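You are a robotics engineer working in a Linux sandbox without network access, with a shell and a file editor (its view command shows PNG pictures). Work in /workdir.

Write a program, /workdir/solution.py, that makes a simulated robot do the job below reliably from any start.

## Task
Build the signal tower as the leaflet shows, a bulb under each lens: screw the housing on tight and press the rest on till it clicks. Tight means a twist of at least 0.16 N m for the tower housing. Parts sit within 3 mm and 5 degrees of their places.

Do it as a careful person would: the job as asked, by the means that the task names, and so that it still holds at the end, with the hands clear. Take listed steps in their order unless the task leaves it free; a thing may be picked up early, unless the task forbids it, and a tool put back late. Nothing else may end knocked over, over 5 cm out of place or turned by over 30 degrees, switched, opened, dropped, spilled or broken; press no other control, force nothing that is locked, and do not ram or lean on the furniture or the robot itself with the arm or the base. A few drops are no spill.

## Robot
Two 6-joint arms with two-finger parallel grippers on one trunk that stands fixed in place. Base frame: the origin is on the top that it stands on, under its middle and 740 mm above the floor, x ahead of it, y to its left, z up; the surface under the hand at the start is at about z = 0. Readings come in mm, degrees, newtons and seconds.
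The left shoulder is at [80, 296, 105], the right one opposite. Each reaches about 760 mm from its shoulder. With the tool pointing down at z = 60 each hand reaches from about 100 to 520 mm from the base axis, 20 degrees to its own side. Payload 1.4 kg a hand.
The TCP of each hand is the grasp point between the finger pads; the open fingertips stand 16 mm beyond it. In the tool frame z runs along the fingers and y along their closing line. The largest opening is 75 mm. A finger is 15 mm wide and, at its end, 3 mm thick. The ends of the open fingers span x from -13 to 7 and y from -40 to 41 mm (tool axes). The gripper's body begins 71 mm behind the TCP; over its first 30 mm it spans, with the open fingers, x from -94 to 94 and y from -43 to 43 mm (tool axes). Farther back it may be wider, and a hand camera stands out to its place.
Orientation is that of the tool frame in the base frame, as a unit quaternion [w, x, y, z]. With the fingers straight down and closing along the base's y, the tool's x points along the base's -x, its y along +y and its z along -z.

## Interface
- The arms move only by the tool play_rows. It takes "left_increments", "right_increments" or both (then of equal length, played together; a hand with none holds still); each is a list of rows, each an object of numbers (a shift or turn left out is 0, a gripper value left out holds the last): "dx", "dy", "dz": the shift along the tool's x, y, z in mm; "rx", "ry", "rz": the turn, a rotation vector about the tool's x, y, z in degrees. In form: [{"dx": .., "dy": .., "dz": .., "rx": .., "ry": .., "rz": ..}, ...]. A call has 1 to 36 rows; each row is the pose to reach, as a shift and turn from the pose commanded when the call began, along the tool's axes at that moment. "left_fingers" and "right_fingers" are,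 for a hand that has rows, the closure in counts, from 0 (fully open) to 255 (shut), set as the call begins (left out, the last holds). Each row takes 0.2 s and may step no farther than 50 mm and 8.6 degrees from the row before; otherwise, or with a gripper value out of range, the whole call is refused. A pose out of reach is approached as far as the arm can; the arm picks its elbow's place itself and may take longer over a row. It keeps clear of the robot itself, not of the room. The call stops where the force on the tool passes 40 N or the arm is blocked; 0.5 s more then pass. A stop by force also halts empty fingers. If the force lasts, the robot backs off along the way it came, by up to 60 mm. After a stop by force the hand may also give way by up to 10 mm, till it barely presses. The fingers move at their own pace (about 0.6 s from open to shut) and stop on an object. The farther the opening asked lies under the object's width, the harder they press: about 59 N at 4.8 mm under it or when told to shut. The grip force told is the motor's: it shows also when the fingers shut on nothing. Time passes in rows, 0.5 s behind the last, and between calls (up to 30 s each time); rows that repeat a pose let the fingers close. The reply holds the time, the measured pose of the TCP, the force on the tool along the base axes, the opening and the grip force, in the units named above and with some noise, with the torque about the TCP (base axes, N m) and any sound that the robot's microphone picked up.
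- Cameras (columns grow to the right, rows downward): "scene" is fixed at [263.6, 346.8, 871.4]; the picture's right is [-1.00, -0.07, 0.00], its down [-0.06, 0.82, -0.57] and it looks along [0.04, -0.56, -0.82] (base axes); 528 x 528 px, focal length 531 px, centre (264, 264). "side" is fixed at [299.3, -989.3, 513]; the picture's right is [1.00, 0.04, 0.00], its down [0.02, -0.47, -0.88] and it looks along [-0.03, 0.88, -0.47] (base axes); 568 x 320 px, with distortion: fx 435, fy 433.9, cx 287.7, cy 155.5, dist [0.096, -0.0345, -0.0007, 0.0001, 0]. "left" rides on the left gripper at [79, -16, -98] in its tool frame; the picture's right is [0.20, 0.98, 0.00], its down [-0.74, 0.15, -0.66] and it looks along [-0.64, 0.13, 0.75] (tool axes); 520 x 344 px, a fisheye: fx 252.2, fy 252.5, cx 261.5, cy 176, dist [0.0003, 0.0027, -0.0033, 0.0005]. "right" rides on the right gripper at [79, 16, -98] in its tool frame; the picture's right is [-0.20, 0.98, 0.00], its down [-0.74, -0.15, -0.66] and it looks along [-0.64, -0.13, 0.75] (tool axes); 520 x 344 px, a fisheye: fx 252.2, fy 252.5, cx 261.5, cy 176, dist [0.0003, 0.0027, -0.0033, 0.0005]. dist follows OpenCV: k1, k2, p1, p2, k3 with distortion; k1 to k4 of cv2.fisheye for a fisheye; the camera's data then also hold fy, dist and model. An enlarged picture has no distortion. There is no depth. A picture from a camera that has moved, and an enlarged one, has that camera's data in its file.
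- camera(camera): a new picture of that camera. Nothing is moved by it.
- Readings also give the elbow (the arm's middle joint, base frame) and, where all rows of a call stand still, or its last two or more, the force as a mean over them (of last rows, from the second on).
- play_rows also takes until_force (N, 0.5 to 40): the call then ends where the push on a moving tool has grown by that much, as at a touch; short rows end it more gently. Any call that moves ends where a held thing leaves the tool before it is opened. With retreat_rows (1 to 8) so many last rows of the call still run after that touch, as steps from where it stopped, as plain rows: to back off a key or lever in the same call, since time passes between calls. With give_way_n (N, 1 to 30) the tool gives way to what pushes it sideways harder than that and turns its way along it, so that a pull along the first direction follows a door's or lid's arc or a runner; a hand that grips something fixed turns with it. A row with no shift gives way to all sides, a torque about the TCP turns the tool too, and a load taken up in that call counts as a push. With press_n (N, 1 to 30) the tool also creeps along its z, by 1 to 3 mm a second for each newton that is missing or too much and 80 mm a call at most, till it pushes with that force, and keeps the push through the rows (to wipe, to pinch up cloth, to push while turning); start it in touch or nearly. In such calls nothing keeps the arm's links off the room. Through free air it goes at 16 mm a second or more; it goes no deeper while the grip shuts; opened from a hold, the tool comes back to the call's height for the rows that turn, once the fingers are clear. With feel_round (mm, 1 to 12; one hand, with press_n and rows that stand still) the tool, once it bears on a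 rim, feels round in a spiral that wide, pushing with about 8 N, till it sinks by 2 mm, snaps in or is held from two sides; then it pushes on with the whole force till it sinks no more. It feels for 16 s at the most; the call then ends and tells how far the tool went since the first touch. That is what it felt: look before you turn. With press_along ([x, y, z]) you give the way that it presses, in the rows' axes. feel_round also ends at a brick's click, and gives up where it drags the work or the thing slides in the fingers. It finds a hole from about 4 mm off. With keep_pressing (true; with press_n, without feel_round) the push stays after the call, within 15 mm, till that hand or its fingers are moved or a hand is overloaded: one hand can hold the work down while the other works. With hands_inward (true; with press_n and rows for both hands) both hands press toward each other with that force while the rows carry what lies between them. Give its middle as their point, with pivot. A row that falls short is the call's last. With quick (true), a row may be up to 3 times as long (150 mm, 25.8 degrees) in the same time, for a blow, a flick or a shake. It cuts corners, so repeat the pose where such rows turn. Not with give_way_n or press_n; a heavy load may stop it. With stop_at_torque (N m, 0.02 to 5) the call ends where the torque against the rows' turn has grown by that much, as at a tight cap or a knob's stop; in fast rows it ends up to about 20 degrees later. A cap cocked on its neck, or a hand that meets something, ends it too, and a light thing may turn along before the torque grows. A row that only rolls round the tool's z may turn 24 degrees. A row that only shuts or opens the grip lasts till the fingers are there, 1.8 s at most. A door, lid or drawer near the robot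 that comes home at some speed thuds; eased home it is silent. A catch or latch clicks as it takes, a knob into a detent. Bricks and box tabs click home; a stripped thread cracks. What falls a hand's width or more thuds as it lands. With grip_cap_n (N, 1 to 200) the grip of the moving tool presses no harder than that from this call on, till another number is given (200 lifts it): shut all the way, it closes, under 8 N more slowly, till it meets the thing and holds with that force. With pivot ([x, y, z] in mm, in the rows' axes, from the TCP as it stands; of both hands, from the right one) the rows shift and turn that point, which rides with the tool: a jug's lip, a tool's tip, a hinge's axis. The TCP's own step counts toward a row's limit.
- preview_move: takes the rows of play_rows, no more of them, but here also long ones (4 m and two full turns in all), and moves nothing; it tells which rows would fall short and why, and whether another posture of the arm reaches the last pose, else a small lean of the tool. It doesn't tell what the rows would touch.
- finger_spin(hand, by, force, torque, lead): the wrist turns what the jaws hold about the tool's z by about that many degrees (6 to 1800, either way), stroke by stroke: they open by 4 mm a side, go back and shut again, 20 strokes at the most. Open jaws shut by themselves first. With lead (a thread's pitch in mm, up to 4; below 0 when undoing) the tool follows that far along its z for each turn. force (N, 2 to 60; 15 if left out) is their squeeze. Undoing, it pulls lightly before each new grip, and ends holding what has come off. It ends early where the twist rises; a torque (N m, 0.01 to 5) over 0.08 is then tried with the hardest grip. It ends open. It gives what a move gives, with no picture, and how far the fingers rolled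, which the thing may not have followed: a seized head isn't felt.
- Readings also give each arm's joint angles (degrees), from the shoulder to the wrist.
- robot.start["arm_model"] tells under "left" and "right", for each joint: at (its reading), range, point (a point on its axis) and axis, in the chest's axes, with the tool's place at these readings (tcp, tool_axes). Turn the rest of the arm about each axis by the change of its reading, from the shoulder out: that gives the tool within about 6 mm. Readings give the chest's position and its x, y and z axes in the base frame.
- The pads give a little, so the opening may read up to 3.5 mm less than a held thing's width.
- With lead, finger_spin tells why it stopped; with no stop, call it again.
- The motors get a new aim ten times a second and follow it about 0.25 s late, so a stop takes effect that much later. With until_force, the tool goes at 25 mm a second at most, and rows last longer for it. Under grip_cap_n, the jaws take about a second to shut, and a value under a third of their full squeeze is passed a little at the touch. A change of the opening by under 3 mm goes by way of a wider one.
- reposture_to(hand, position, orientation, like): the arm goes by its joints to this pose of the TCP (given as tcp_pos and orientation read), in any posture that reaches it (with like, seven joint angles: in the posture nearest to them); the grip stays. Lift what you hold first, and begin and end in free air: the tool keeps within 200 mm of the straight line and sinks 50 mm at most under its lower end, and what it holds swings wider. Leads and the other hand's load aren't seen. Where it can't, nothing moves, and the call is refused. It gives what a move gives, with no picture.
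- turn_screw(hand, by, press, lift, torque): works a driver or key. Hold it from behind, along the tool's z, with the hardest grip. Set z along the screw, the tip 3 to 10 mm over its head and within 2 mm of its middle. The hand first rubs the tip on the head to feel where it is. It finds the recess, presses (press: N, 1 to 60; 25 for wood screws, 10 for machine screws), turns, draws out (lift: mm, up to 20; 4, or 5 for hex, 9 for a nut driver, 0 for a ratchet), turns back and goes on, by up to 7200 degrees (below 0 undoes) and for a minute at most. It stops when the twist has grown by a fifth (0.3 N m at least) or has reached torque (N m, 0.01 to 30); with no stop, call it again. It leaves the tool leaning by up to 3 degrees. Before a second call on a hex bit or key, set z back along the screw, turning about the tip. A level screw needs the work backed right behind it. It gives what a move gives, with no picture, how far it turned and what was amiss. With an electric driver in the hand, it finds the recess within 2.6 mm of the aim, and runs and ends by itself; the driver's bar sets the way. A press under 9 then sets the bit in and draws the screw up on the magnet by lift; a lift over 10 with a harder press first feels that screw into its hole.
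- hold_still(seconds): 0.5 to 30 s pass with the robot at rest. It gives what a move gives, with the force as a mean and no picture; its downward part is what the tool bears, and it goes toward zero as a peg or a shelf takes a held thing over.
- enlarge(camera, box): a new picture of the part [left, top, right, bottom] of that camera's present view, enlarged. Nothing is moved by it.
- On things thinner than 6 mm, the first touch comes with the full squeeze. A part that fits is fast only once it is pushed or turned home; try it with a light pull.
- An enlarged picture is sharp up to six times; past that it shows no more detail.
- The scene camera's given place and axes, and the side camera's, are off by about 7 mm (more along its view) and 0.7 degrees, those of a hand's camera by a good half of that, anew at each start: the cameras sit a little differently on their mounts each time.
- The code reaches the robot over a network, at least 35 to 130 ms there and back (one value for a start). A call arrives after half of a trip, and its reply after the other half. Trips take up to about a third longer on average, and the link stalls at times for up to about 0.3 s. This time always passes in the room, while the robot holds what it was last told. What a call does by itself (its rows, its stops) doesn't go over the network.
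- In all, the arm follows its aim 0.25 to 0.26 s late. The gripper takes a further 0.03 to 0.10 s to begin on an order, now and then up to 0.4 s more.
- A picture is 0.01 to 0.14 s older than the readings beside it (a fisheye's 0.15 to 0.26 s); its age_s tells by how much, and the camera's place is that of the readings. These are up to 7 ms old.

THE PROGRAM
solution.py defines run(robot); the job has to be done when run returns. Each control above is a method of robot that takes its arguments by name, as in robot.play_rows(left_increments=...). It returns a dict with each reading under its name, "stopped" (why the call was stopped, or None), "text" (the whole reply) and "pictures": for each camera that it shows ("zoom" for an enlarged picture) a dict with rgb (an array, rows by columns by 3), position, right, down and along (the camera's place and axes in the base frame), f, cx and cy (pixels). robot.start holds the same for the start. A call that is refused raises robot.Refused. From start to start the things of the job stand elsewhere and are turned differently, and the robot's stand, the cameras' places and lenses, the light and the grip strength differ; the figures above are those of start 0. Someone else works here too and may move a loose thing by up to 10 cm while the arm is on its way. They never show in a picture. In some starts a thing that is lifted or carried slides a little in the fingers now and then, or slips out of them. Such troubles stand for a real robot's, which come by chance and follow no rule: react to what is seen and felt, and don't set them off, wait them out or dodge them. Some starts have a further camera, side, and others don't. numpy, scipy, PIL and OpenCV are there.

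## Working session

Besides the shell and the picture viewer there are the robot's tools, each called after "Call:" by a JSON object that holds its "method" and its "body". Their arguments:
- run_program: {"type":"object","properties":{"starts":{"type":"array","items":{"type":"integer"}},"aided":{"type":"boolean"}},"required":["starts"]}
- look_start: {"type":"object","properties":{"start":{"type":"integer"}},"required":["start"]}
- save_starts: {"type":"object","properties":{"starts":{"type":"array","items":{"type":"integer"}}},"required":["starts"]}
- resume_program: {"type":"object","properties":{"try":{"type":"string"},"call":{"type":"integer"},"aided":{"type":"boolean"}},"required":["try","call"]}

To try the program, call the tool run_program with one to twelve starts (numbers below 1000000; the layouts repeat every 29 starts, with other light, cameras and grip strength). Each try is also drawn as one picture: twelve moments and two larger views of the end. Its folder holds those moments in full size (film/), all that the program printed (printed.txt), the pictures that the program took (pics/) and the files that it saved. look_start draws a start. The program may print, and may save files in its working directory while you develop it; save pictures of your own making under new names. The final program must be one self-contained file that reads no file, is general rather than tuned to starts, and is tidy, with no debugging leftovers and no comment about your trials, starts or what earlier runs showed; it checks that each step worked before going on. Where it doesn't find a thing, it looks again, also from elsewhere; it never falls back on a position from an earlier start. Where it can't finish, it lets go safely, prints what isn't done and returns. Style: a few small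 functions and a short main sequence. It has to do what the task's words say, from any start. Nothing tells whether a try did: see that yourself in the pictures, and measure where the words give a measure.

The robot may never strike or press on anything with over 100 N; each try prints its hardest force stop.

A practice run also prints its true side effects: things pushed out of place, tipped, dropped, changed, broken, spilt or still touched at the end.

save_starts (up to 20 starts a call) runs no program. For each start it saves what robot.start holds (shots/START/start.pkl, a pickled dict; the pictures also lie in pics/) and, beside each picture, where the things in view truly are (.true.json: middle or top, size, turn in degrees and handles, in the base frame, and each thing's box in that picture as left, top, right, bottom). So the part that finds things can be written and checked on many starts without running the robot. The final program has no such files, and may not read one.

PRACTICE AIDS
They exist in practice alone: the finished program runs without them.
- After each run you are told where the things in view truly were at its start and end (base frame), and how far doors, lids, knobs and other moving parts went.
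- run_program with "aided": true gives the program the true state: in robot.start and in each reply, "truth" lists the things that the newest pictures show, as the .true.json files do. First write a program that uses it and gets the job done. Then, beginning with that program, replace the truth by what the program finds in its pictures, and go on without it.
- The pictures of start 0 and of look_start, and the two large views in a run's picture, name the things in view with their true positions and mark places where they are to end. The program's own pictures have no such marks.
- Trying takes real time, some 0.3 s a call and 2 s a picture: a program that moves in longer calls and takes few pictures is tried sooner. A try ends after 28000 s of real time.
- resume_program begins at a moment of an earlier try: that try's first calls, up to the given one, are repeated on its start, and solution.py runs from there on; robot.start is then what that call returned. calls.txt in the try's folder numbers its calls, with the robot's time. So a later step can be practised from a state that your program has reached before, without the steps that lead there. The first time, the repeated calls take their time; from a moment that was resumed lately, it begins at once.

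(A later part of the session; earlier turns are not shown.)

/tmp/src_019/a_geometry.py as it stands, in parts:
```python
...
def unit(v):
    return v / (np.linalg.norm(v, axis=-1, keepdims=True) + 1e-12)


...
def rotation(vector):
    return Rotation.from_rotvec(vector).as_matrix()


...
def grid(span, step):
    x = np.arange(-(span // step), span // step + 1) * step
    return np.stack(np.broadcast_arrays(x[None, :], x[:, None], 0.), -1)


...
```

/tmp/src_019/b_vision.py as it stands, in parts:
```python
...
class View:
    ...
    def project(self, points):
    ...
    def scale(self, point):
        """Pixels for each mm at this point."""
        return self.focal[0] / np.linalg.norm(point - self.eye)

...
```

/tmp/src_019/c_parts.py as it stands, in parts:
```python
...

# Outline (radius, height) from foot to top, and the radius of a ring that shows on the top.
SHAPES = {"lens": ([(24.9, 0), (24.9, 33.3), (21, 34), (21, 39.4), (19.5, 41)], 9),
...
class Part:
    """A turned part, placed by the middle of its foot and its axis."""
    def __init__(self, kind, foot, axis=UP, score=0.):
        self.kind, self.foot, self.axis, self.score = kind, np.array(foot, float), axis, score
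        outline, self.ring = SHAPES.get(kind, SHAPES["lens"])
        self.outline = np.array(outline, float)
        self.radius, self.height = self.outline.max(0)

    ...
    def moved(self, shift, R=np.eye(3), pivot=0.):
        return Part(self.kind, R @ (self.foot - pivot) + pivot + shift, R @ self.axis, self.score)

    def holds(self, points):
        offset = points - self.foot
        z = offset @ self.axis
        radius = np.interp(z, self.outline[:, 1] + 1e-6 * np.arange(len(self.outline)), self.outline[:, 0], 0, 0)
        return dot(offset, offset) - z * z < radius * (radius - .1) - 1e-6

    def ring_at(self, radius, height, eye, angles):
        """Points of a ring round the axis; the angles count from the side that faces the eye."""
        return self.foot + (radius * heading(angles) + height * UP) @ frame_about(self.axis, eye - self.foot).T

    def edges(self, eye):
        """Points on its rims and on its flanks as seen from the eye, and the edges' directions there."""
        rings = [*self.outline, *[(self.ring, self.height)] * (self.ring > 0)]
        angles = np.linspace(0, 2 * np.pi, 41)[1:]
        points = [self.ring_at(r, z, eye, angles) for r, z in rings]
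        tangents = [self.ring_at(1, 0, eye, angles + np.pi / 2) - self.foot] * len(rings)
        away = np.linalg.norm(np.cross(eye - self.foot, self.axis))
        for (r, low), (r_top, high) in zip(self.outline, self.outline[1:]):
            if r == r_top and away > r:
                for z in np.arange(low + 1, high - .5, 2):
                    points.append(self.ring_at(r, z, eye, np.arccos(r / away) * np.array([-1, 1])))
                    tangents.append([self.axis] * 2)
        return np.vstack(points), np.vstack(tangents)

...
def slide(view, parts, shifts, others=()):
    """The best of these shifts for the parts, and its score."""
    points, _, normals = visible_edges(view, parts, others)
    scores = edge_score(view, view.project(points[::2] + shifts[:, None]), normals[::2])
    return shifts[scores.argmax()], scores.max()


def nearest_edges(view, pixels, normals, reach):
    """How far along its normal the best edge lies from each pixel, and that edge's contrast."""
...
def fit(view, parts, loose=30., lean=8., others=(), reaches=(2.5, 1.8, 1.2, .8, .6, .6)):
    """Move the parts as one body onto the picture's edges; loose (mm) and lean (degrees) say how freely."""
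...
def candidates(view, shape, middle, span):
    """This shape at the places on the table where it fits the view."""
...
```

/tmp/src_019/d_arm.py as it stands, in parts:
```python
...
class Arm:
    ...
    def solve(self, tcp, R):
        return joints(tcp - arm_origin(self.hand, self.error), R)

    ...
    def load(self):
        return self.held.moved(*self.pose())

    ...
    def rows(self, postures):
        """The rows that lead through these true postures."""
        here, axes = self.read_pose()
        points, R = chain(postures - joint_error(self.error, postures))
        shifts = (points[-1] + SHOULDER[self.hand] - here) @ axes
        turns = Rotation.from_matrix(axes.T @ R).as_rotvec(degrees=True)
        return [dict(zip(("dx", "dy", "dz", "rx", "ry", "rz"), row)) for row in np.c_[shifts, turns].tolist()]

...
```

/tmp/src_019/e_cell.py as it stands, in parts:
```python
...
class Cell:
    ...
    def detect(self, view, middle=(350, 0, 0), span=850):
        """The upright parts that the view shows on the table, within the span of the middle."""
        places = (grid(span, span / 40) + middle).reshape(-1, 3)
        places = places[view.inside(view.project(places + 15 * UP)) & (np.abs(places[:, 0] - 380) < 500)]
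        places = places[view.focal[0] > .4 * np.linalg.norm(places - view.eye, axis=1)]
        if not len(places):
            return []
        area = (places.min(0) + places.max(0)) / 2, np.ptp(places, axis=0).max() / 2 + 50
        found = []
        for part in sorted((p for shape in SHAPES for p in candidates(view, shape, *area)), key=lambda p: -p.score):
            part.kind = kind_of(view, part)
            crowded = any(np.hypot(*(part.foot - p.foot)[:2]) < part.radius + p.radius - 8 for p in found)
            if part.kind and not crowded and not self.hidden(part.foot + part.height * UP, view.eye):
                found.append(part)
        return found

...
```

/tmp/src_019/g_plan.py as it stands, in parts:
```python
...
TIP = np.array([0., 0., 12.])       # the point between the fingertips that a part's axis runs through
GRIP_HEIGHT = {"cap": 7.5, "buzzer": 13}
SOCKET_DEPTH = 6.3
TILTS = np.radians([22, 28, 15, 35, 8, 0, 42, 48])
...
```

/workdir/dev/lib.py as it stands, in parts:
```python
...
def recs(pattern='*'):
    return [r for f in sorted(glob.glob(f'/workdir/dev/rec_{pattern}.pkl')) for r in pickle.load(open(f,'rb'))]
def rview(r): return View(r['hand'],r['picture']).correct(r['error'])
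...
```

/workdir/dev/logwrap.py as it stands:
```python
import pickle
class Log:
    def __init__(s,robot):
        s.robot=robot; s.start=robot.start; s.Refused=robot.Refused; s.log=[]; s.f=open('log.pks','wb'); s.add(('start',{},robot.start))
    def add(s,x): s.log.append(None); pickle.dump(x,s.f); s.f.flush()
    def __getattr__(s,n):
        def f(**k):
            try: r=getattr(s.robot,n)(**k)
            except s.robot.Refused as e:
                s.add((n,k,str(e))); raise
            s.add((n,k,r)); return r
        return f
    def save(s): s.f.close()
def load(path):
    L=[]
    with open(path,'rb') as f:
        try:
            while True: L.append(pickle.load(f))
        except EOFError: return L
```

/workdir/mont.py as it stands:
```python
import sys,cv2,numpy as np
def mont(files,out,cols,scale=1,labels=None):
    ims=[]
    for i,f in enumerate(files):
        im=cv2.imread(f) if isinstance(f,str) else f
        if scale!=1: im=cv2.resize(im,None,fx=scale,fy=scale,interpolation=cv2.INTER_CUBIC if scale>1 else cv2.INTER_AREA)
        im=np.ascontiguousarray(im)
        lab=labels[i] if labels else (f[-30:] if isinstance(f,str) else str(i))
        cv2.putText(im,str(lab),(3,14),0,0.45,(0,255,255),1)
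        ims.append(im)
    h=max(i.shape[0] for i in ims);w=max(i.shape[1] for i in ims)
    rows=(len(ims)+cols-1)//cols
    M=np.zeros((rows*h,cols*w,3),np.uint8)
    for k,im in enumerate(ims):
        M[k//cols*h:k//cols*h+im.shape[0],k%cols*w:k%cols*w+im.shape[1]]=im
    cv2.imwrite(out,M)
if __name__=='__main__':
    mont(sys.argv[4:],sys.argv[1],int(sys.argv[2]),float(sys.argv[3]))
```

View /workdir/v/a.png

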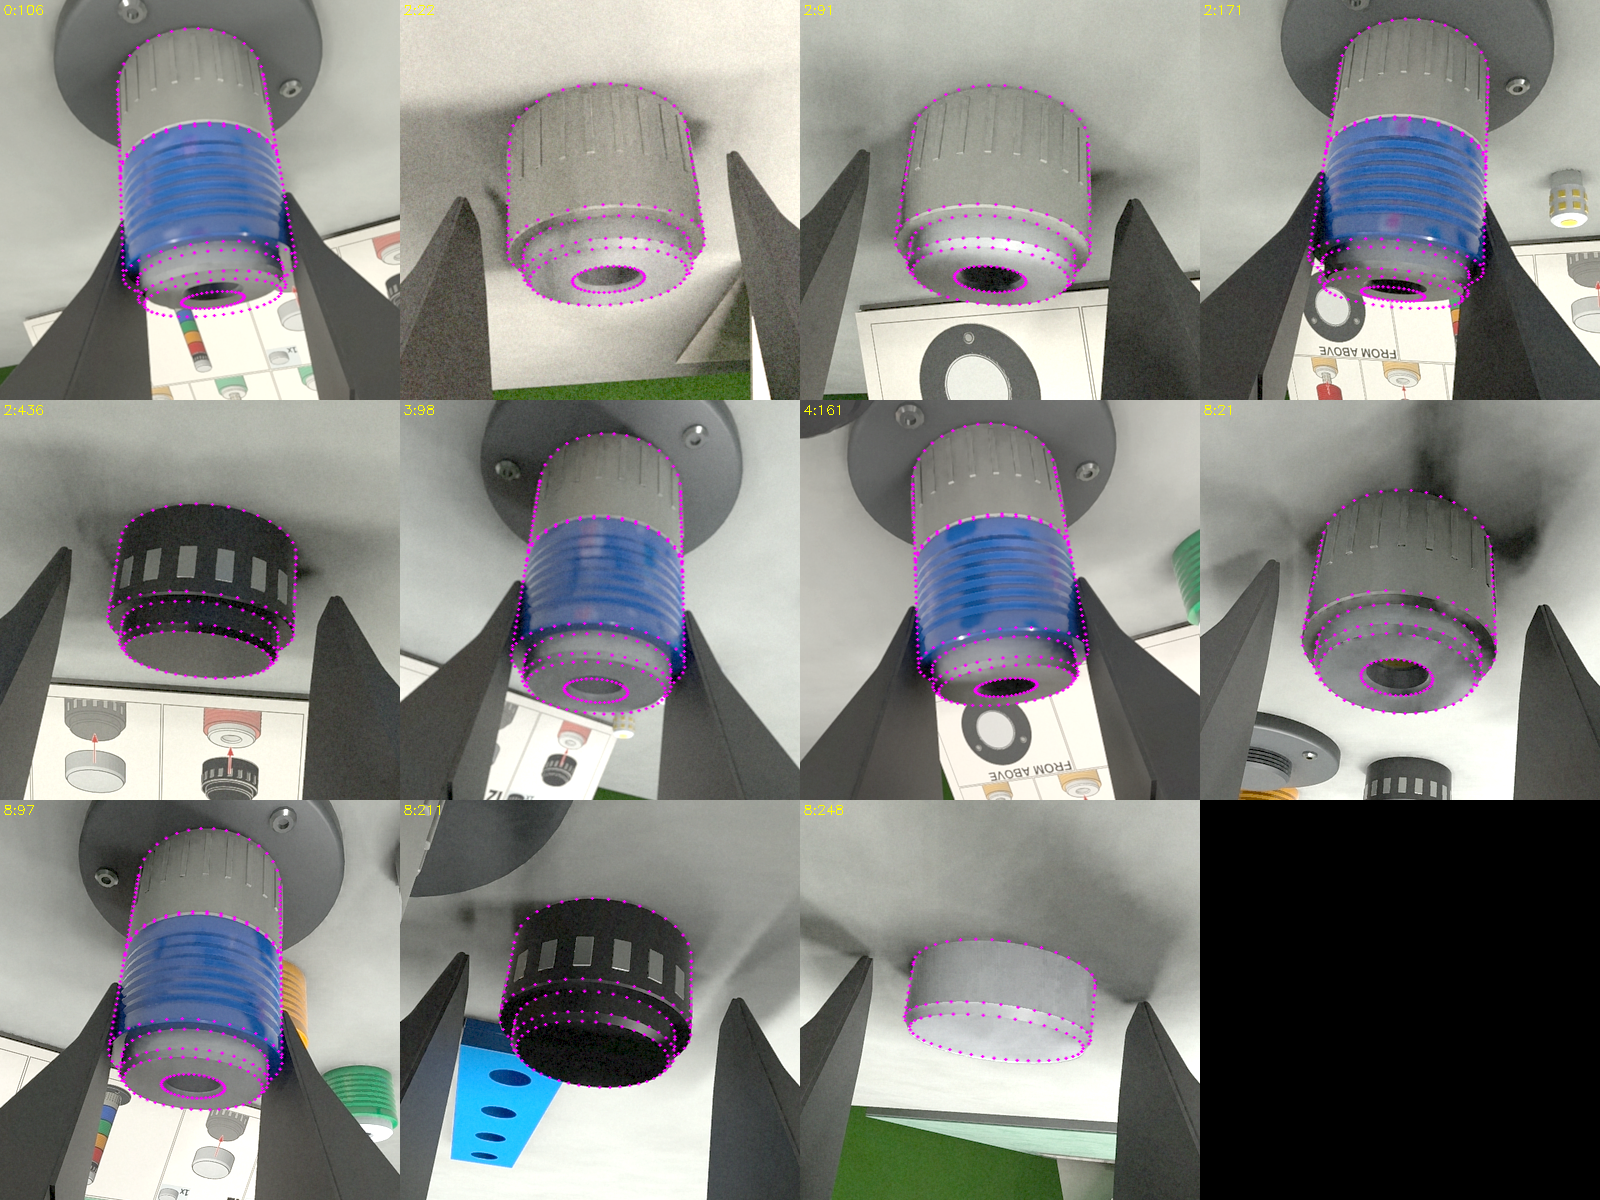

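```bash
cd /workdir/dev; cat > t27.py <<'E'
from lib import *
O=pickle.load(open('ba.pkl','rb'))
S={"lens": [[(24.9, 0), (24.9, 33.3), (21, 34), (21, 39.4), (19.5, 41)], [(9,41)]],
   "housing": [[(25.2, 0), (25, 33.3), (21, 34), (21, 39.4), (19.5, 41)], [(9,41)]],
   "buzzer": [[(25, 0), (25, 23.3), (21, 24), (21, 29.4), (19.5, 31)], []],
   "cap": [[(25, 0), (25, 15.4), (23.3, 17.8)], []],
   "bulb": [[(7.25, 0), (7.25, 8.3), (8.25, 8.3), (8.25, 24.3), (6.9, 26)], [(3.8,26),(8.6,11.8),(8.6,15.2),(8.6,18.4),(8.6,21.8)]],
   "base": [[(45, 0), (45, 7.3), (20, 8), (20, 18.4), (18.5, 20)], []]}
S={k:[np.array(a,float),np.array(b,float).reshape(-1,2)] for k,(a,b) in S.items()}
off={};n=0
for k,(a,b) in S.items(): off[k]=n; n+=2*(len(a)+len(b))
N=n+1  # last: socket depth
depth=[6.3]
def sk(k): return k if k in S else 'lens'
def init(self,kind,foot,axis=UP,score=0.):
    self.kind,self.foot,self.axis,self.score=kind,np.array(foot,float),axis,score
    self.outline,self.marks=S[sk(kind)]; self.radius,self.height=self.outline.max(0)
Part.__init__=init
def edges2(self,eye):
    rings=[*self.outline,*self.marks]; angles=np.linspace(0,2*np.pi,41)[1:]
    P=[];T=[];J=[]
    o=off[sk(self.kind)]
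    for i,(r,z) in enumerate(rings):
        p=self.ring_at(r,z,eye,angles); P.append(p); T.append(self.ring_at(1,0,eye,angles+np.pi/2)-self.foot)
        j=np.zeros((40,3,N)); j[:,:,o+2*i]=self.ring_at(1,0,eye,angles)-self.foot; j[:,:,o+2*i+1]=self.axis; J.append(j)
    away=np.linalg.norm(np.cross(eye-self.foot,self.axis))
    for i,((r,low),(rt,high)) in enumerate(zip(self.outline,self.outline[1:])):
        if abs(r-rt)<.9 and away>r and high-low>3:
            for z in np.arange(low+1,high-.5,2):
                t=(z-low)/(high-low); a=np.arccos(r/away)*np.array([-1,1])
                P.append(self.ring_at(r+t*(rt-r),z,eye,a)); T.append([self.axis]*2)
                j=np.zeros((2,3,N)); d=self.ring_at(1,0,eye,a)-self.foot; j[:,:,o+2*i]=d*(1-t); j[:,:,o+2*i+2]=d*t; J.append(j)
    return np.vstack(P),np.vstack(T),np.vstack(J)
Part.edges=lambda s,e: edges2(s,e)[:2]
def restack(b):
    out=[b[0]]
    for p in b[1:]:
        top=[q for q in out if q.kind!='bulb']
        if not top: 
            # bulb first: lens above it
            out.append(Part(p.kind,out[0].foot+out[0].axis*(depth[0]-7),out[0].axis)); continue
        top=top[-1]
        h=top.height-depth[0] if p.kind=='bulb' else {'base':8+4*(W=='seated' and len(b)==2),'buzzer':24}.get(top.kind,34)
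        out.append(Part(p.kind,top.foot+top.axis*h,top.axis))
    return out
B=[]
for r,b,o,w in O:
    v=rview(r); b=[Part(*x) for x in b]; o=[Part(*x) for x in o]
    if w=='seated' and b[-1].kind=='blue':
        b=[p.moved(Part(*r['after']).moved(*r['pose']).foot-b[-1].foot) for p in b]
    B.append([v,b,o,w])
def vec(): return np.r_[np.concatenate([np.r_[a.ravel(),b.ravel()] for a,b in S.values()]),depth[0]]
x0=vec()
for it in range(7):
    H=np.zeros((N,N)); g=np.zeros(N); sc=[]
    for ob in B:
        v,b,o,W=ob
        b=restack(b)
        b,s=fit(v,b,10,3,o,(1.8,1.2,.8,.6) if it==0 else (.8,.6,.6)); ob[1]=b; sc.append(s)
        if s<.6: continue
        P,T,J=map(np.vstack,zip(*[edges2(p,v.eye) for p in b]))
        k=0
        for p in b:
            m=len(edges2(p,v.eye)[0])
            if p.kind=='bulb' and len(b)>1 and p is not b[0]: J[k:k+m,:,-1]=-p.axis
            k+=m
        rays=P[:,None]+unit(v.eye-P)[:,None]*np.linspace(.8,9,14)[:,None]**2
        sh=~np.any([p.holds(rays).any(1) for p in (*b,*o)],0); P,T,J=P[sh],T[sh],J[sh]
        px=v.project(P); nr=unit(v.project(P+.1*T)-px)[:,::-1]*[-1,1]
        reach=max(.7*v.scale(b[-1].middle),1.5)
        miss,c=nearest_edges(v,px,nr,reach)
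        sl=np.stack([dot(v.project(P+.1*w)-px,nr)*10 for w in np.eye(3)],1)
        A=np.c_[sl,np.cross(P-b[-1].middle,sl)]; Js=np.einsum('ni,nij->nj',sl,J)
        w=c/(c+.05)/(1+(miss/(reach/2))**2)**2*(3 if W=='seated' else 1)
        App=(A.T*w)@A+np.diag([1e-3]*3+[300.]*3); Aps=(A.T*w)@Js
        K=np.linalg.solve(App,np.c_[Aps,(A.T*w)@miss])
        H+=(Js.T*w)@Js-Aps.T@K[:,:-1]; g+=(Js.T*w)@miss-Aps.T@K[:,-1]
    prior=np.full(N,300.)
    for k in S: prior[off[k]+1]=1e7
    for k in ('lens','housing','bulb','buzzer'): prior[off[k]+9]=1e7
    x=vec(); dx=np.linalg.solve(H+np.diag(prior),g-prior*(x-x0))*1.5; x=x+dx
    for k,(a,b) in S.items():
        a[:]=x[off[k]:off[k]+a.size].reshape(-1,2); b[:]=x[off[k]+a.size:off[k]+a.size+b.size].reshape(-1,2)
    depth[0]=x[-1]
    print(it,np.mean(sc).round(3),np.abs(dx).max().round(2))
for k,(a,b) in S.items(): print(k,a.round(2).tolist(),b.round(2).tolist())
print(depth)
print([round(s,2) for s,ob in zip(sc,B) if ob[3]=='seated' and ob[1][-1].kind=='blue'])
E
time python3 t27.py
```

```text
0 0.764 0.28
1 0.766 0.1
2 0.767 0.04
3 0.768 0.03
4 0.768 0.02
5 0.768 0.02
6 0.768 0.03
lens [[24.77, -0.0], [24.91, 33.23], [21.18, 34.02], [21.08, 39.44], [19.53, 41.0]] [[9.1, 41.04]]
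housing [[25.3, 0.0], [24.96, 33.4], [20.95, 34.01], [20.95, 39.42], [19.44, 41.0]] [[9.05, 41.04]]
buzzer [[24.82, 0.0], [25.03, 23.3], [21.02, 23.99], [20.95, 29.37], [19.49, 31.0]] []
cap [[24.93, 0.0], [24.99, 15.24], [23.4, 17.74]] []
bulb [[7.34, 0.0], [7.32, 8.28], [8.42, 8.73], [8.35, 24.38], [6.9, 26.0]] [[3.85, 25.91], [8.62, 11.86], [8.45, 15.38], [8.58, 18.38], [8.48, 21.96]]
base [[45.32, -0.0], [45.19, 7.47], [20.2, 7.95], [20.03, 18.37], [18.51, 19.99]] []
[np.float64(6.738788185786964)]
[np.float32(0.78), np.float32(0.73), np.float32(0.7), np.float32(0.75), np.float32(0.8)]
real	2m31.214s
user	4m0.191s
sys	0m1.799s
```

```bash
cd /workdir; diff -rq src /tmp/src_019; python3 - <<'E'
import re
p='src/c_parts.py'; s=open(p).read()
a=s.index('# Outline (radius'); b=s.index('HUES =')
s=s[:a]+'''# Outline (radius, height) from foot to top, and further rings that show: a socket, the bulb's diodes.
SHAPES = {"lens": ([(24.8, 0), (24.9, 33.3), (21.1, 34), (21.1, 39.4), (19.5, 41)], [(9.1, 41)]),
          "housing": ([(25.3, 0), (25, 33.4), (21, 34), (21, 39.4), (19.5, 41)], [(9.1, 41)]),
          "buzzer": ([(24.9, 0), (25, 23.3), (21, 24), (21, 29.4), (19.5, 31)], []),
          "cap": ([(25, 0), (25, 15.3), (23.4, 17.8)], []),
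          "bulb": ([(7.35, 0), (7.35, 8.3), (8.4, 8.7), (8.4, 24.4), (6.9, 26)],
                   [(3.85, 26), (8.6, 11.8), (8.5, 15.4), (8.6, 18.4), (8.5, 22)]),
          "base": ([(45.3, 0), (45.2, 7.5), (20.1, 8), (20.1, 18.4), (18.5, 20)], [])}
'''+s[b:]
s=s.replace("outline, self.ring = SHAPES","outline, self.rings = SHAPES")
s=s.replace("rings = [*self.outline, *[(self.ring, self.height)] * (self.ring > 0)]","rings = [*self.outline, *self.rings[:None if np.linalg.norm(eye - self.foot) < 220 else 1]]")
s=s.replace("""            if r == r_top and away > r:
                for z in np.arange(low + 1, high - .5, 2):
                    points.append(self.ring_at(r, z, eye, np.arccos(r / away) * np.array([-1, 1])))
""","""            if high - low > 5 and away > r:
                for z in np.arange(low + 1, high - .5, 2):
                    radius = np.interp(z, (low, high), (r, r_top))
                    points.append(self.ring_at(radius, z, eye, np.arccos(r / away) * np.array([-1, 1])))
""")
s=s.replace("self.outline[:, 1] + 1e-6 * np.arange(len(self.outline)), self.outline[:, 0], 0, 0)","self.outline[:, 1], self.outline[:, 0], 0, 0)")
open(p,'w').write(s)
p='src/e_cell.py'; s=open(p).read()
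s=s.replace("        for part in sorted((p for shape in SHAPES for p in candidates(view, shape, *area)), key=lambda p: -p.score):",
"        fitting = [part for shape in SHAPES if shape != \"housing\" for part in candidates(view, shape, *area)]\n        for part in sorted(fitting, key=lambda part: -part.score):")
open(p,'w').write(s)
p='src/g_plan.py'; s=open(p).read()
s=s.replace("SOCKET_DEPTH = 6.3","SOCKET_DEPTH = 6.6")
open(p,'w').write(s)
E
cd dev; cat > t28.py <<'E'
from lib import *
import sys
R=recs(); anchor=None; rows=[]
def loc(p,pose): tcp,Rm=pose; return p.moved(-Rm.T@tcp,Rm.T)
for r in R:
    if r['what']=='sight': anchor=None; continue
    if anchor is None: anchor=Part(*r['before']); print(f"\n{r['run'][-1]}:{r['i']} {anchor.kind} {anchor.foot} {np.degrees(np.arctan2(-anchor.axis[0],-anchor.axis[2])):.0f}")
    v=rview(r); tcp,Rm=r['pose']; o=[Part(*x) for x in r['others']]
    p0=anchor.moved(tcp,Rm)
    (p,),s=fit(v,[p0],3,1,o)
    tr=[]
    for a in np.radians(np.arange(-24,25,6)):
        q=p0.moved(0,rotation(a*Rm[:,1]),tcp+Rm@TIP)
        sh,sc=slide(v,[q],grid(10,1).reshape(-1,3)@Rm[:,[0,2,1]].T,o); tr.append((sc-.15*abs(a),q.moved(sh)))
    (q,),s2=fit(v,[max(tr,key=lambda t:t[0])[1]],4,5,o)
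    a,b=loc(p,r['pose']),loc(q,r['pose'])
    T=lambda a: np.degrees(np.arctan2(-a.axis[0],-a.axis[2]))
    print(f"   {r['i']}{'*' if 'press_n' in r['prev'][1] else ' '} {s:.2f} {(a.foot-anchor.foot).round(1)} {T(a)-T(anchor):.1f} | {s2:.2f} {(b.foot-anchor.foot).round(1)} {T(b)-T(anchor):.0f}", '<<<' if s2>s+.04 else '')
    rows.append((r['run'],r['i'],anchor.kind,s,s2))
E
time python3 t28.py > o1.txt; grep -c . o1.txt; grep -c '<<<' o1.txt; awk '/^[0-9]:/{h=$0} /<<</{print h " ::" $0}' o1.txt | cut -c1-170 | head -70
```

```text
359
88
0:24 housing [ 6.49  1.22 26.85] 22 ::   24  0.72 [-0.4 -2.1  0.6] 0.4 | 0.77 [-1.2 -2.1  1.2] -0 <<<
0:141 green [ 7.01  0.23 28.82] 22 ::   145  0.45 [-0.3 -0.7  0.4] -0.0 | 0.79 [ 0.2 -0.9  2.9] -0 <<<
2:25 housing [ 6.23  2.1  27.87] 22 ::   25  0.36 [ 0.6 -0.2 -0.2] 0.4 | 0.43 [ 5.5  0.3 -5.8] -0 <<<
2:25 housing [ 6.23  2.1  27.87] 22 ::   27  0.38 [-0.   0.5  0.1] 0.1 | 0.47 [ 8.2  0.2 -7.6] 5 <<<
2:25 housing [ 6.23  2.1  27.87] 22 ::   32  0.38 [-1.5 -0.   1.8] -0.5 | 0.46 [ 8.7  0.3 -8.3] 5 <<<
2:25 housing [ 6.23  2.1  27.87] 22 ::   34  0.39 [-0.4  0.2 -0. ] 0.3 | 0.48 [ 4.5 -0.8 -3.7] 2 <<<
2:25 housing [ 6.23  2.1  27.87] 22 ::   36  0.37 [ 0.1 -0.3 -0.1] 0.4 | 0.41 [ 3.8  0.1 -5.6] -10 <<<
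2:25 housing [ 6.23  2.1  27.87] 22 ::   39* 0.36 [-1.2 -0.2  1.6] -0.2 | 0.41 [ 2.4 -0.8 -2.2] 2 <<<
2:25 housing [ 6.23  2.1  27.87] 22 ::   44  0.41 [-1.2 -0.2  1.4] -0.1 | 0.46 [ 4.9  0.  -4.4] -6 <<<
2:25 housing [ 6.23  2.1  27.87] 22 ::   47  0.40 [-0.3 -0.2 -0. ] 0.2 | 0.50 [ 5.1 -0.4 -5.1] 2 <<<
2:25 housing [ 6.23  2.1  27.87] 22 ::   49  0.36 [ 0.  -0.1 -0.1] 0.3 | 0.47 [ 4.9 -0.2 -3.7] -6 <<<
2:25 housing [ 6.23  2.1  27.87] 22 ::   51  0.44 [-0.8 -0.4  1.5] -0.0 | 0.51 [-3.3 -0.1 -1.9] 19 <<<
2:25 housing [ 6.23  2.1  27.87] 22 ::   53  0.40 [ 1.4  0.3 -1.1] 0.3 | 0.50 [ 7.6  0.5 -6.8] 19 <<<
2:25 housing [ 6.23  2.1  27.87] 22 ::   61  0.40 [0.1 0.5 0.2] 0.7 | 0.49 [ 7.  -0.1 -6.3] 1 <<<
2:25 housing [ 6.23  2.1  27.87] 22 ::   64  0.39 [ 0.2  0.1 -0.2] 0.1 | 0.46 [ 9.8  0.4 -6.9] 6 <<<
2:25 housing [ 6.23  2.1  27.87] 22 ::   66  0.41 [-0.3  0.4  0.5] 0.1 | 0.48 [ 6.8 -0.1 -6.3] 1 <<<
2:25 housing [ 6.23  2.1  27.87] 22 ::   68  0.41 [-0.5  0.3  1.1] 0.2 | 0.46 [ 7.5  0.  -7.3] 4 <<<
2:25 housing [ 6.23  2.1  27.87] 22 ::   73* 0.38 [-0.6 -0.   0.8] 0.2 | 0.45 [ 6.9  0.2 -6.7] 1 <<<
2:25 housing [ 6.23  2.1  27.87] 22 ::   79  0.34 [-1.2  0.1  0.9] 0.0 | 0.42 [ 2.4 -1.1 -6.4] 18 <<<
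2:162 blue [ 9.28 -0.33 25.47] 28 ::   162  0.42 [ 0.  -0.6 -0. ] -0.4 | 0.72 [-0.8 -0.8 -1.7] 0 <<<
2:162 blue [ 9.28 -0.33 25.47] 28 ::   164  0.42 [ 0.  -0.4  0.3] -0.1 | 0.73 [-1.  -0.5 -1.5] 0 <<<
2:162 blue [ 9.28 -0.33 25.47] 28 ::   167  0.45 [ 0.2 -0.6  0.4] 0.7 | 0.73 [-0.7 -0.8 -2. ] 0 <<<
2:162 blue [ 9.28 -0.33 25.47] 28 ::   169  0.44 [ 0.2 -0.5  0.5] 0.1 | 0.73 [-0.9 -0.5 -1.2] 0 <<<
2:162 blue [ 9.28 -0.33 25.47] 28 ::   171* 0.44 [ 0.3 -0.6 -0.2] 0.4 | 0.70 [-0.1 -0.9 -2.2] 1 <<<
2:181 bulb [ 6.77  0.38 29.17] 22 ::   183  0.51 [-3.1 -0.2  3. ] -0.2 | 0.56 [-3.2  0.1  3.4] 1 <<<
2:181 bulb [ 6.77  0.38 29.17] 22 ::   185  0.45 [-2.2 -0.4  2.3] -0.2 | 0.51 [-3.1  0.   3.8] 1 <<<
2:181 bulb [ 6.77  0.38 29.17] 22 ::   187  0.36 [-0.9  0.1  0.8] -0.0 | 0.54 [-3.6 -0.1  3.7] 1 <<<
2:263 bulb [ 8.46 -0.32 27.94] 28 ::   263  0.34 [ 0.3 -1.   0.3] -0.3 | 0.56 [ 4.  -1.8 -9.9] 0 <<<
2:263 bulb [ 8.46 -0.32 27.94] 28 ::   265  0.36 [ 0.2 -1.  -0.1] 0.1 | 0.60 [ 3.  -2.1 -9.5] 0 <<<
2:263 bulb [ 8.46 -0.32 27.94] 28 ::   267  0.37 [ 1.3 -0.9 -0.5] 0.2 | 0.57 [ 3.9 -2.1 -9.5] 1 <<<
2:263 bulb [ 8.46 -0.32 27.94] 28 ::   269  0.37 [ 0.2 -1.2 -0.1] -0.3 | 0.57 [ 3.  -2.2 -9.3] 0 <<<
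2:263 bulb [ 8.46 -0.32 27.94] 28 ::   271  0.38 [ 0.1 -1.1 -0.1] 0.1 | 0.58 [ 2.3 -2.  -8.9] -0 <<<
2:263 bulb [ 8.46 -0.32 27.94] 28 ::   273* 0.43 [ 0.8 -1.  -0.8] 0.1 | 0.57 [  4.1  -1.7 -10.6] 1 <<<
2:263 bulb [ 8.46 -0.32 27.94] 28 ::   275* 0.44 [ 1.  -1.1 -1.4] 0.0 | 0.51 [ 9.2 -1.2 -9.2] -2 <<<
2:263 bulb [ 8.46 -0.32 27.94] 28 ::   278  0.40 [ 0.  -1.1 -0.1] 0.1 | 0.62 [ 2.9 -1.8 -9.5] 0 <<<
2:263 bulb [ 8.46 -0.32 27.94] 28 ::   280  0.40 [ 0.2 -1.2 -0.2] -0.2 | 0.57 [ 2.8 -2.1 -8.9] 0 <<<
2:263 bulb [ 8.46 -0.32 27.94] 28 ::   282  0.40 [ 0.5 -1.1 -0.6] -0.0 | 0.57 [ 3.2 -1.7 -9.7] 1 <<<
2:263 bulb [ 8.46 -0.32 27.94] 28 ::   284  0.39 [ 0.4 -1.1 -0. ] -0.1 | 0.56 [  4.   -1.5 -10. ] 1 <<<
2:263 bulb [ 8.46 -0.32 27.94] 28 ::   286  0.40 [ 0.2 -1.1 -0.4] -0.2 | 0.57 [ 3.  -1.7 -9.5] 0 <<<
2:263 bulb [ 8.46 -0.32 27.94] 28 ::   288* 0.39 [ 0.6 -1.  -0.3] 0.1 | 0.56 [  4.1  -1.8 -10.3] 1 <<<
2:263 bulb [ 8.46 -0.32 27.94] 28 ::   290* 0.44 [ 0.8 -1.2 -0.5] -0.0 | 0.50 [ 8.7 -0.5 -8.5] -3 <<<
2:263 bulb [ 8.46 -0.32 27.94] 28 ::   293  0.36 [ 0.7 -0.9 -0.9] -0.2 | 0.62 [  3.8  -1.7 -10.3] 0 <<<
2:263 bulb [ 8.46 -0.32 27.94] 28 ::   296  0.38 [-0.1 -0.8  0.2] -0.3 | 0.61 [  3.9  -1.5 -10.2] 1 <<<
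2:263 bulb [ 8.46 -0.32 27.94] 28 ::   298  0.38 [-0.1 -1.2 -0.1] 0.3 | 0.65 [  3.5  -1.8 -10.3] -0 <<<
2:263 bulb [ 8.46 -0.32 27.94] 28 ::   300  0.37 [-0.1 -1.   0.2] -0.0 | 0.47 [10.5  0.2 -8.8] 2 <<<
2:263 bulb [ 8.46 -0.32 27.94] 28 ::   302  0.36 [ 0.9 -0.9 -0.7] -0.2 | 0.62 [ 3.6 -1.9 -9.9] -0 <<<
2:263 bulb [ 8.46 -0.32 27.94] 28 ::   305* 0.38 [-0.9 -1.5  1.9] 0.0 | 0.58 [  4.5  -1.5 -10.4] 0 <<<
2:263 bulb [ 8.46 -0.32 27.94] 28 ::   307* 0.42 [ 1.5 -1.2 -2. ] -0.0 | 0.60 [ 3.2 -1.7 -9.5] 0 <<<
2:263 bulb [ 8.46 -0.32 27.94] 28 ::   311  0.37 [ 1.  -0.8 -1.4] 0.1 | 0.60 [  3.7  -1.5 -10.1] 1 <<<
2:377 orange [ 7.78  0.78 27.55] 28 ::   377  0.49 [ 0.4 -0.5 -1. ] -0.7 | 0.64 [ 4.8 -0.  -4.9] 0 <<<
2:377 orange [ 7.78  0.78 27.55] 28 ::   379  0.57 [ 0.1  0.4 -0.7] -0.8 | 0.80 [ 7.  -1.2 -7. ] 0 <<<
2:377 orange [ 7.78  0.78 27.55] 28 ::   382  0.61 [ 1.   0.3 -1.4] -0.7 | 0.77 [ 7.  -1.3 -6.8] 0 <<<
2:377 orange [ 7.78  0.78 27.55] 28 ::   384  0.62 [ 1.   0.1 -1.4] -0.9 | 0.78 [ 7.  -1.4 -6.8] 0 <<<
2:377 orange [ 7.78  0.78 27.55] 28 ::   386* 0.64 [ 1.   0.1 -1.4] 0.0 | 0.78 [ 7.4 -1.4 -7.1] 1 <<<
2:397 bulb [ 7.84  0.03 27.93] 28 ::   399  0.43 [-0.   0.4 -0.6] -0.4 | 0.54 [-2.9 -0.7  4.1] 1 <<<
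2:397 bulb [ 7.84  0.03 27.93] 28 ::   403  0.42 [-0.5  0.5 -0.7] -0.4 | 0.52 [-3.1 -0.5  3.8] 1 <<<
2:397 bulb [ 7.84  0.03 27.93] 28 ::   405* 0.45 [-0.2  0.1 -1. ] -0.2 | 0.54 [-2.3 -0.6  3.4] 3 <<<
2:460 cap [ 5.88  0.38 18.46] 35 ::   460  0.53 [-1.6  0.3  2.2] 0.1 | 0.76 [-3.1  0.1  5.4] 1 <<<
2:460 cap [ 5.88  0.38 18.46] 35 ::   462  0.59 [-0.7 -0.6  1.1] 1.2 | 0.78 [-3.4 -0.9  4.7] 1 <<<
2:460 cap [ 5.88  0.38 18.46] 35 ::   464  0.49 [ 1.1 -0.1 -1.5] 0.5 | 0.77 [-3.2 -1.   4.7] 1 <<<
2:460 cap [ 5.88  0.38 18.46] 35 ::   466  0.56 [ 0.3 -1.   0.1] 1.3 | 0.76 [-3.5 -1.2  4.5] 1 <<<
2:460 cap [ 5.88  0.38 18.46] 35 ::   468* 0.54 [ 0.1 -0.4 -0.4] 0.5 | 0.75 [-3.1 -1.2  4.4] 1 <<<
2:460 cap [ 5.88  0.38 18.46] 35 ::   470* 0.52 [ 0.2 -0.2 -2. ] 0.1 | 0.75 [-3.2 -0.9  4.5] 3 <<<
3:26 housing [ 9.16  0.88 27.42] 28 ::   26  0.41 [ 0.6  0.2 -0.3] 0.5 | 0.69 [ 1.7 -0.8 -7.4] -1 <<<
3:26 housing [ 9.16  0.88 27.42] 28 ::   28  0.39 [ 0.6 -0.1  0.1] 0.6 | 0.73 [ 2.  -0.2 -7.4] -1 <<<
3:26 housing [ 9.16  0.88 27.42] 28 ::   30  0.41 [-1.2  0.6  1.6] 0.2 | 0.73 [ 2.1 -0.1 -7.5] -1 <<<
3:26 housing [ 9.16  0.88 27.42] 28 ::   32* 0.39 [ 1.2 -0.8 -0.9] 0.7 | 0.76 [ 1.4 -0.5 -7.2] -0 <<<
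4:214 bulb [ 6.02 -1.01 28.64] 22 ::   214  0.37 [-0.9  0.1  0.4] 0.0 | 0.53 [-1.6  1.6  1.3] -0 <<<
6:57 housing [ 7.93  0.71 28.33] 22 ::   57  0.45 [-1.1 -0.7  0.1] -0.3 | 0.70 [ 5.1 -0.5 -6.7] -0 <<<
6:57 housing [ 7.93  0.71 28.33] 22 ::   59  0.50 [ 0.4  0.2 -1.4] -0.7 | 0.73 [ 5.7 -0.9 -6.2] -1 <<<
real	1m2.891s
user	1m0.827s
sys	0m1.934s
```

```bash
cd /workdir/dev; cat t15.py; for x in "2 255 263" "2 368 377" "3 18 26" "6 49 57"; do set -- $x; echo "== $x"; python3 t15.py 019_start$1 $2 $3 | cut -c1-220; done; grep -n -A4 "take" ../runs/019_start2/out.txt | grep -E "take|sight|held" | cut -c1-100 | head -70
```

```text
from lib import *
from logwrap import load
L=load(f'/workdir/runs/{sys.argv[1]}/log.pks'); a,b=int(sys.argv[2]),int(sys.argv[3])
prev={}
for i,(n,k,r) in enumerate(L[:b+1]):
    if isinstance(r,dict) and 'left_tcp_pos' in r:
        for h in('left','right'):
            p=np.array(r[h+'_tcp_pos']); R=Rotation.from_quat(np.roll(r[h+'_orientation'],-1)).as_matrix(); q=np.array(r[h+'_joint angles'])
            if i>=a and n=='play_rows' and h+'_increments' in k:
                row=k[h+'_increments'][-1]; d=prev[h][1]@[row.get(a,0) for a in('dx','dy','dz')]
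                print(i,h[0],len(k[h+'_increments']),'t',r['t'],'to',(prev[h][0]+d).round(0),'off',(p-prev[h][0]-d).round(1),'q',np.delete(q,2).round(),'my',np.degrees(joints(p-SHOULDER[h],R)).round(),r[h+'_force'],r[h+'_opening'])
                for l in r['text'].split('\n'):
                    if l.strip() and not l.startswith(('left_','right_','chest','t:','left joints allow','right joints allow')): print('      ',l[:300])
            prev[h]=p,R,q
    elif i>=a: print(i,n,k.get('camera'),r if isinstance(r,str) else '')
== 2 255 263
255 enlarge right 
256 r 3 t 544.5 to [ 91. 142.  55.] off [0.5 2.2 0.4] q [ 85.  26.  90.  39.  85. -12.] my [ 85.  26.  76.  53.   5. -12.] [-0.3, -2.3, 0.1] 39.0
257 r 6 t 546.2 to [ 91. 142.  25.] off [-0.8 -1.5 -1.1] q [ 85.  27.  95.  32.  85. -12.] my [ 85.  27.  82.  46.   5. -12.] [-0.4, 0.7, 1.2] 39.0
258 r 3 t 547.4 to [ 91. 142.  25.] off [-0.9 -0.  -0.5] q [ 85.  27.  95.  32.  85. -12.] my [ 85.  27.  81.  46.   5. -12.] [-0.2, -1.6, -0.8] 39.0
259 enlarge right 
260 r 3 t 548.7 to [ 90. 145.  26.] off [1.  0.1 0.4] q [ 85.  27.  94.  33.  85. -12.] my [ 85.  27.  81.  46.   5. -12.] [-0.7, -1.5, -0.3] 39.0
261 r 3 t 550.1 to [ 91. 145.  26.] off [-1.3 -0.4 -0.5] q [ 86.  27.  94.  33.  85. -12.] my [ 85.  27.  81.  46.   5. -12.] [-0.4, 0.8, -0.8] 15.8
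262 r 4 t 551.5 to [ 89. 145.  56.] off [ 1.4 -0.  -1.9] q [ 85.  26.  90.  39.  85. -12.] my [ 85.  26.  76.  52.   5. -12.] [-0.4, -0.6, -1.6] 15.8
263 enlarge right 
== 2 368 377
368 l 3 t 755.8 to [ 187. -164.   75.] off [-0.5  0.1 -1.1] q [ 77.  33.  74.  47. 101.  14.] my [-77.  33.  61.  61.  11. -14.] [0.1, 1.9, -0.5] 71.4
369 l 7 t 757.8 to [ 187. -165.   30.] off [-0.9 -2.  -0.2] q [ 77.  35.  82.  38. 101.  14.] my [-77.  35.  68.  51.  11. -14.] [0.1, 0.5, 0.4] 71.4
370 l 3 t 758.9 to [ 187. -165.   30.] off [ 0.5  0.9 -2.8] q [ 77.  35.  82.  37. 101.  14.] my [-77.  35.  69.  51.  11. -14.] [0.2, -0.8, -0.7] 71.4
371 l 3 t 760.1 to [ 187. -165.   30.] off [ 0.5 -0.2 -0.1] q [ 77.  35.  82.  37. 101.  14.] my [-77.  35.  69.  51.  11. -14.] [0.0, -1.6, 0.0] 71.4
372 enlarge left 
373 l 3 t 761.4 to [ 192. -169.   30.] off [ 0.8 -1.4  3.1] q [ 77.  35.  81.  38. 101.  14.] my [-77.  35.  67.  51.  11. -14.] [-0.8, 1.0, 0.3] 71.4
374 l 3 t 762.6 to [ 192. -169.   30.] off [-0.7  0.4 -0.5] q [ 77.  36.  81.  38. 101.  14.] my [-77.  36.  67.  51.  11. -14.] [-0.1, 1.5, -0.7] 71.4
375 l 3 t 764.0 to [ 191. -168.   30.] off [-0.2 -0.5 -0.1] q [ 77.  36.  80.  38. 101.  14.] my [-77.  36.  66.  52.  11. -14.] [-0.3, 0.9, 0.7] 48.8
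376 l 5 t 765.5 to [ 191. -168.   75.] off [-0.5 -0.3 -4.1] q [ 77.  35.  72.  47. 101.  13.] my [-77.  35.  59.  61.  11. -13.] [0.7, -0.7, -0.9] 48.8
377 enlarge left 
== 3 18 26
18 l 7 t 80.3 to [231. -87.  18.] off [ 0.7 -1.5  0.9] q [66. 26. 96. 35. 87. -5.] my [-66.  26.  83.  49.  -3.   5.] [0.6, 1.2, 0.1] 72.0
19 l 3 t 81.5 to [231. -87.  18.] off [-0.1  0.5 -2.6] q [66. 26. 97. 34. 87. -5.] my [-66.  26.  84.  48.  -3.   5.] [-0.1, -1.4, 1.0] 72.0
20 l 3 t 82.8 to [231. -87.  18.] off [ 1.4  0.7 -1.1] q [65. 26. 98. 34. 87. -5.] my [-65.  26.  84.  48.  -3.   5.] [0.3, -0.6, -0.2] 72.0
21 enlarge left 
22 l 3 t 84.2 to [232. -89.  18.] off [ 1.1 -1.   2.2] q [66. 26. 97. 34. 87. -5.] my [-66.  26.  83.  48.  -3.   5.] [0.4, 1.4, 0.0] 72.0
23 l 3 t 85.4 to [232. -89.  18.] off [-0.   0.6 -1.2] q [65. 27. 96. 35. 87. -5.] my [-65.  27.  83.  49.  -3.   5.] [-0.3, -0.8, -0.3] 72.0
24 l 3 t 87.0 to [232. -88.  17.] off [-0.6 -1.3  1.1] q [66. 27. 96. 35. 87. -5.] my [-66.  27.  83.  49.  -3.   5.] [0.0, 1.0, -0.4] 48.8
25 l 5 t 88.6 to [232. -90.  63.] off [ 0.2  1.5 -2.5] q [66. 24. 90. 44. 87. -5.] my [-65.  24.  76.  58.  -3.   5.] [0.3, 0.0, -1.7] 48.6
26 enlarge left 
== 6 49 57
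49 enlarge left 
50 l 3 t 126.9 to [ 171. -147.   74.] off [ 0.9 -0.5 -1.2] q [77. 34. 72. 54. 91. -4.] my [-77.  34.  58.  68.   1.   4.] [-0.8, 2.3, -0.7] 72.0
51 l 7 t 128.9 to [ 171. -147.   29.] off [1.4 0.1 1.1] q [76. 35. 80. 44. 90. -5.] my [-77.  35.  67.  58.   0.   5.] [0.3, -0.4, 0.3] 72.0
52 l 3 t 130.1 to [ 171. -147.   29.] off [ 0.7  0.  -1.2] q [77. 35. 81. 44. 90. -5.] my [-77.  35.  67.  58.   1.   5.] [0.0, 0.9, 0.4] 72.0
53 enlarge left 
54 l 3 t 131.4 to [ 172. -150.   29.] off [ 0.2 -0.9  0.1] q [77. 36. 80. 44. 90. -5.] my [-77.  36.  66.  58.   1.   5.] [-0.5, 1.0, -0.4] 72.0
55 l 3 t 132.7 to [ 172. -151.   29.] off [-0.7 -0.2 -0.1] q [77. 36. 80. 44. 90. -5.] my [-77.  36.  66.  58.   0.   5.] [-0.6, 1.3, 0.1] 48.6
56 l 5 t 134.3 to [ 171. -151.   74.] off [ 0.6  0.8 -4.5] q [77. 35. 72. 54. 90. -5.] my [-77.  35.  58.  67.   0.   5.] [0.3, -0.8, -0.6] 48.6
57 enlarge left 
7:take housing [ 387.33 -218.49    0.  ] right 22 -3.6
8-  sight housing [2.04 1.47 0.34] 0.66
9-  sight housing [0.03 0.24 0.02] 0.7
10-  held [ 9.54  2.04 18.56] [-0.36  0.   -0.93] 0.42 48.8
11-  held [16.12  1.95 19.78] [-0.29 -0.   -0.96] 0.45 48.8
80:take housing [391.54   2.43   0.  ] left 22 -3.3
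81-  sight housing [-11.22 -11.78   2.02] 0.79
82-  sight housing [-1.91 -1.09  0.53] 0.71
83-  held [ 6.59 -1.1  28.41] [-0.38  0.01 -0.92] 0.77 48.8
84-  held [ 6.38 -1.3  28.75] [-0.38  0.01 -0.92] 0.77 48.8
109:take bulb [293.86   9.37   0.  ] left 22 -2.7
110-  sight bulb [-1.42 -1.13  0.95] 0.77
111-  sight bulb [ 0.17 -1.62 -0.64] 0.74
112-  held [ 4.1  -0.11 29.69] [-0.37 -0.02 -0.93] 0.58 15.6
113-  held [ 4.53  0.22 29.61] [-0.37 -0.02 -0.93] 0.61 15.6
127:take blue [ 300.18 -150.09    0.  ] left 28 -3.0
128-  sight blue [-0.    3.64  1.35] 0.87
129-  sight blue [-1.1   1.35  1.16] 0.77
130-  held [ 8.42 -1.06 23.86] [-0.47  0.02 -0.88] 0.72 48.5
131-  held [ 8.12 -0.75 24.09] [-0.47  0.01 -0.88] 0.72 48.5
145:take bulb [403.21 134.72   0.  ] left 22 -2.7
146-  sight bulb [-1.13 -1.75  0.52] 0.72
147-  sight bulb [ 0.75 -0.18 -1.29] 0.62
148-  held [ 3.92  0.42 32.43] [-0.38 -0.04 -0.92] 0.63 15.6
149-  held [ 3.55  0.61 32.56] [-0.39 -0.05 -0.92] 0.65 15.6
163:take green [172.97 452.36   0.  ] left 22 -3.8
164-  sight green [ 2.54 -1.38 -1.48] 0.83
165-  sight green [ 0.42  0.58 -1.14] 0.75
166-  held [ 6.93 -0.3  30.2 ] [-0.39  0.01 -0.92] 0.77 48.6
167-  held [ 6.14 -1.19 30.49] [-0.39  0.01 -0.92] 0.78 48.6
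184:take bulb [ 77.34 148.69   0.  ] right 28 -3.2
185-  sight bulb [-4.47 16.22 -1.4 ] 0.49
186-  sight bulb [-2.9   9.8  -2.43] 0.36
189:take bulb [ 77.46 150.86   0.  ] right 28 -3.3
190-  sight bulb [-2.62 -3.33  8.07] 0.7
191-  sight bulb [-2.05  3.95  0.37] 0.43
192-  held [11.41 -2.12 19.09] [-0.47  0.05 -0.88] 0.57 15.8
193-  held [10.73 -2.43 19.39] [-0.48  0.06 -0.88] 0.67 15.8
259:take bulb [390.91   0.03  -0.  ] right 28 -3.0
260-  sight bulb [-14.47 -11.5    2.54] 0.29
263:take bulb [367.58 -14.7    0.  ] left 28 -2.9
264-  sight bulb [-3.62 -0.91  0.95] 0.76
265-  sight bulb [ 2.98 -2.11 -1.26] 0.68
266-  held [ 9.23 -0.62 28.84] [-0.47  0.01 -0.88] 0.63 15.6
267-  held [ 9.6  -0.19 28.13] [-0.48 -0.   -0.88] 0.65 15.6
278:take orange [ 178.21 -171.52    0.  ] left 28 -3.1
279-  sight orange [-1.52  4.26  3.42] 0.85
280-  sight orange [ 7.3  -5.71 -0.07] 0.57
281-  held [12.94  0.69 22.28] [-0.47 -0.02 -0.88] 0.63 48.8
282-  held [14.69 -0.4  20.65] [-0.47 -0.01 -0.88] 0.8 48.8
296:take bulb [349.4 374.1   0. ] left 28 -3.1
297-  sight bulb [-0.73 -0.08 -1.21] 0.74
298-  sight bulb [ 0.97  0.04 -2.35] 0.65
299-  held [ 5.15 -0.51 31.77] [-0.48  0.01 -0.88] 0.61 15.6
300-  held [ 4.23 -0.39 32.78] [-0.48  0.01 -0.88] 0.62 15.6
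314:take red [195.73 132.26   0.  ] left 28 -3.8
315-  sight red [-0.92  0.16  1.25] 0.81
316-  sight red [-0.41 -1.14  0.68] 0.72
317-  held [ 8.36 -0.9  27.8 ] [-0.48  0.   -0.88] 0.76 48.8
318-  held [ 8.24 -0.82 27.83] [-0.47  0.   -0.88] 0.74 48.8
338:take buzzer [351.69 224.02   0.  ] left 28 -4.0
339-  sight buzzer [ 0.81 -0.88 -2.75] 0.78
340-  sight buzzer [ 1.85 -0.41 -2.32] 0.82
341-  held [ 5.56 -0.84 25.27] [-0.48  0.01 -0.88] 0.77 48.6
342-  held [ 5.06 -0.82 25.23] [-0.48  0.01 -0.87] 0.66 48.6
356:take cap [260.4  446.14   0.  ] left 35 -5.3
357-  sight cap [ 1.48  0.44 -2.44] 0.77
358-  sight cap [ 0.77 -3.55 -0.46] 0.46
359-  held [ 2.71  0.47 24.  ] [-0.6  0.  -0.8] 0.73 48.5
360-  held [ 2.31 -0.45 23.36] [-0.59  0.   -0.81] 0.78 48.5
```

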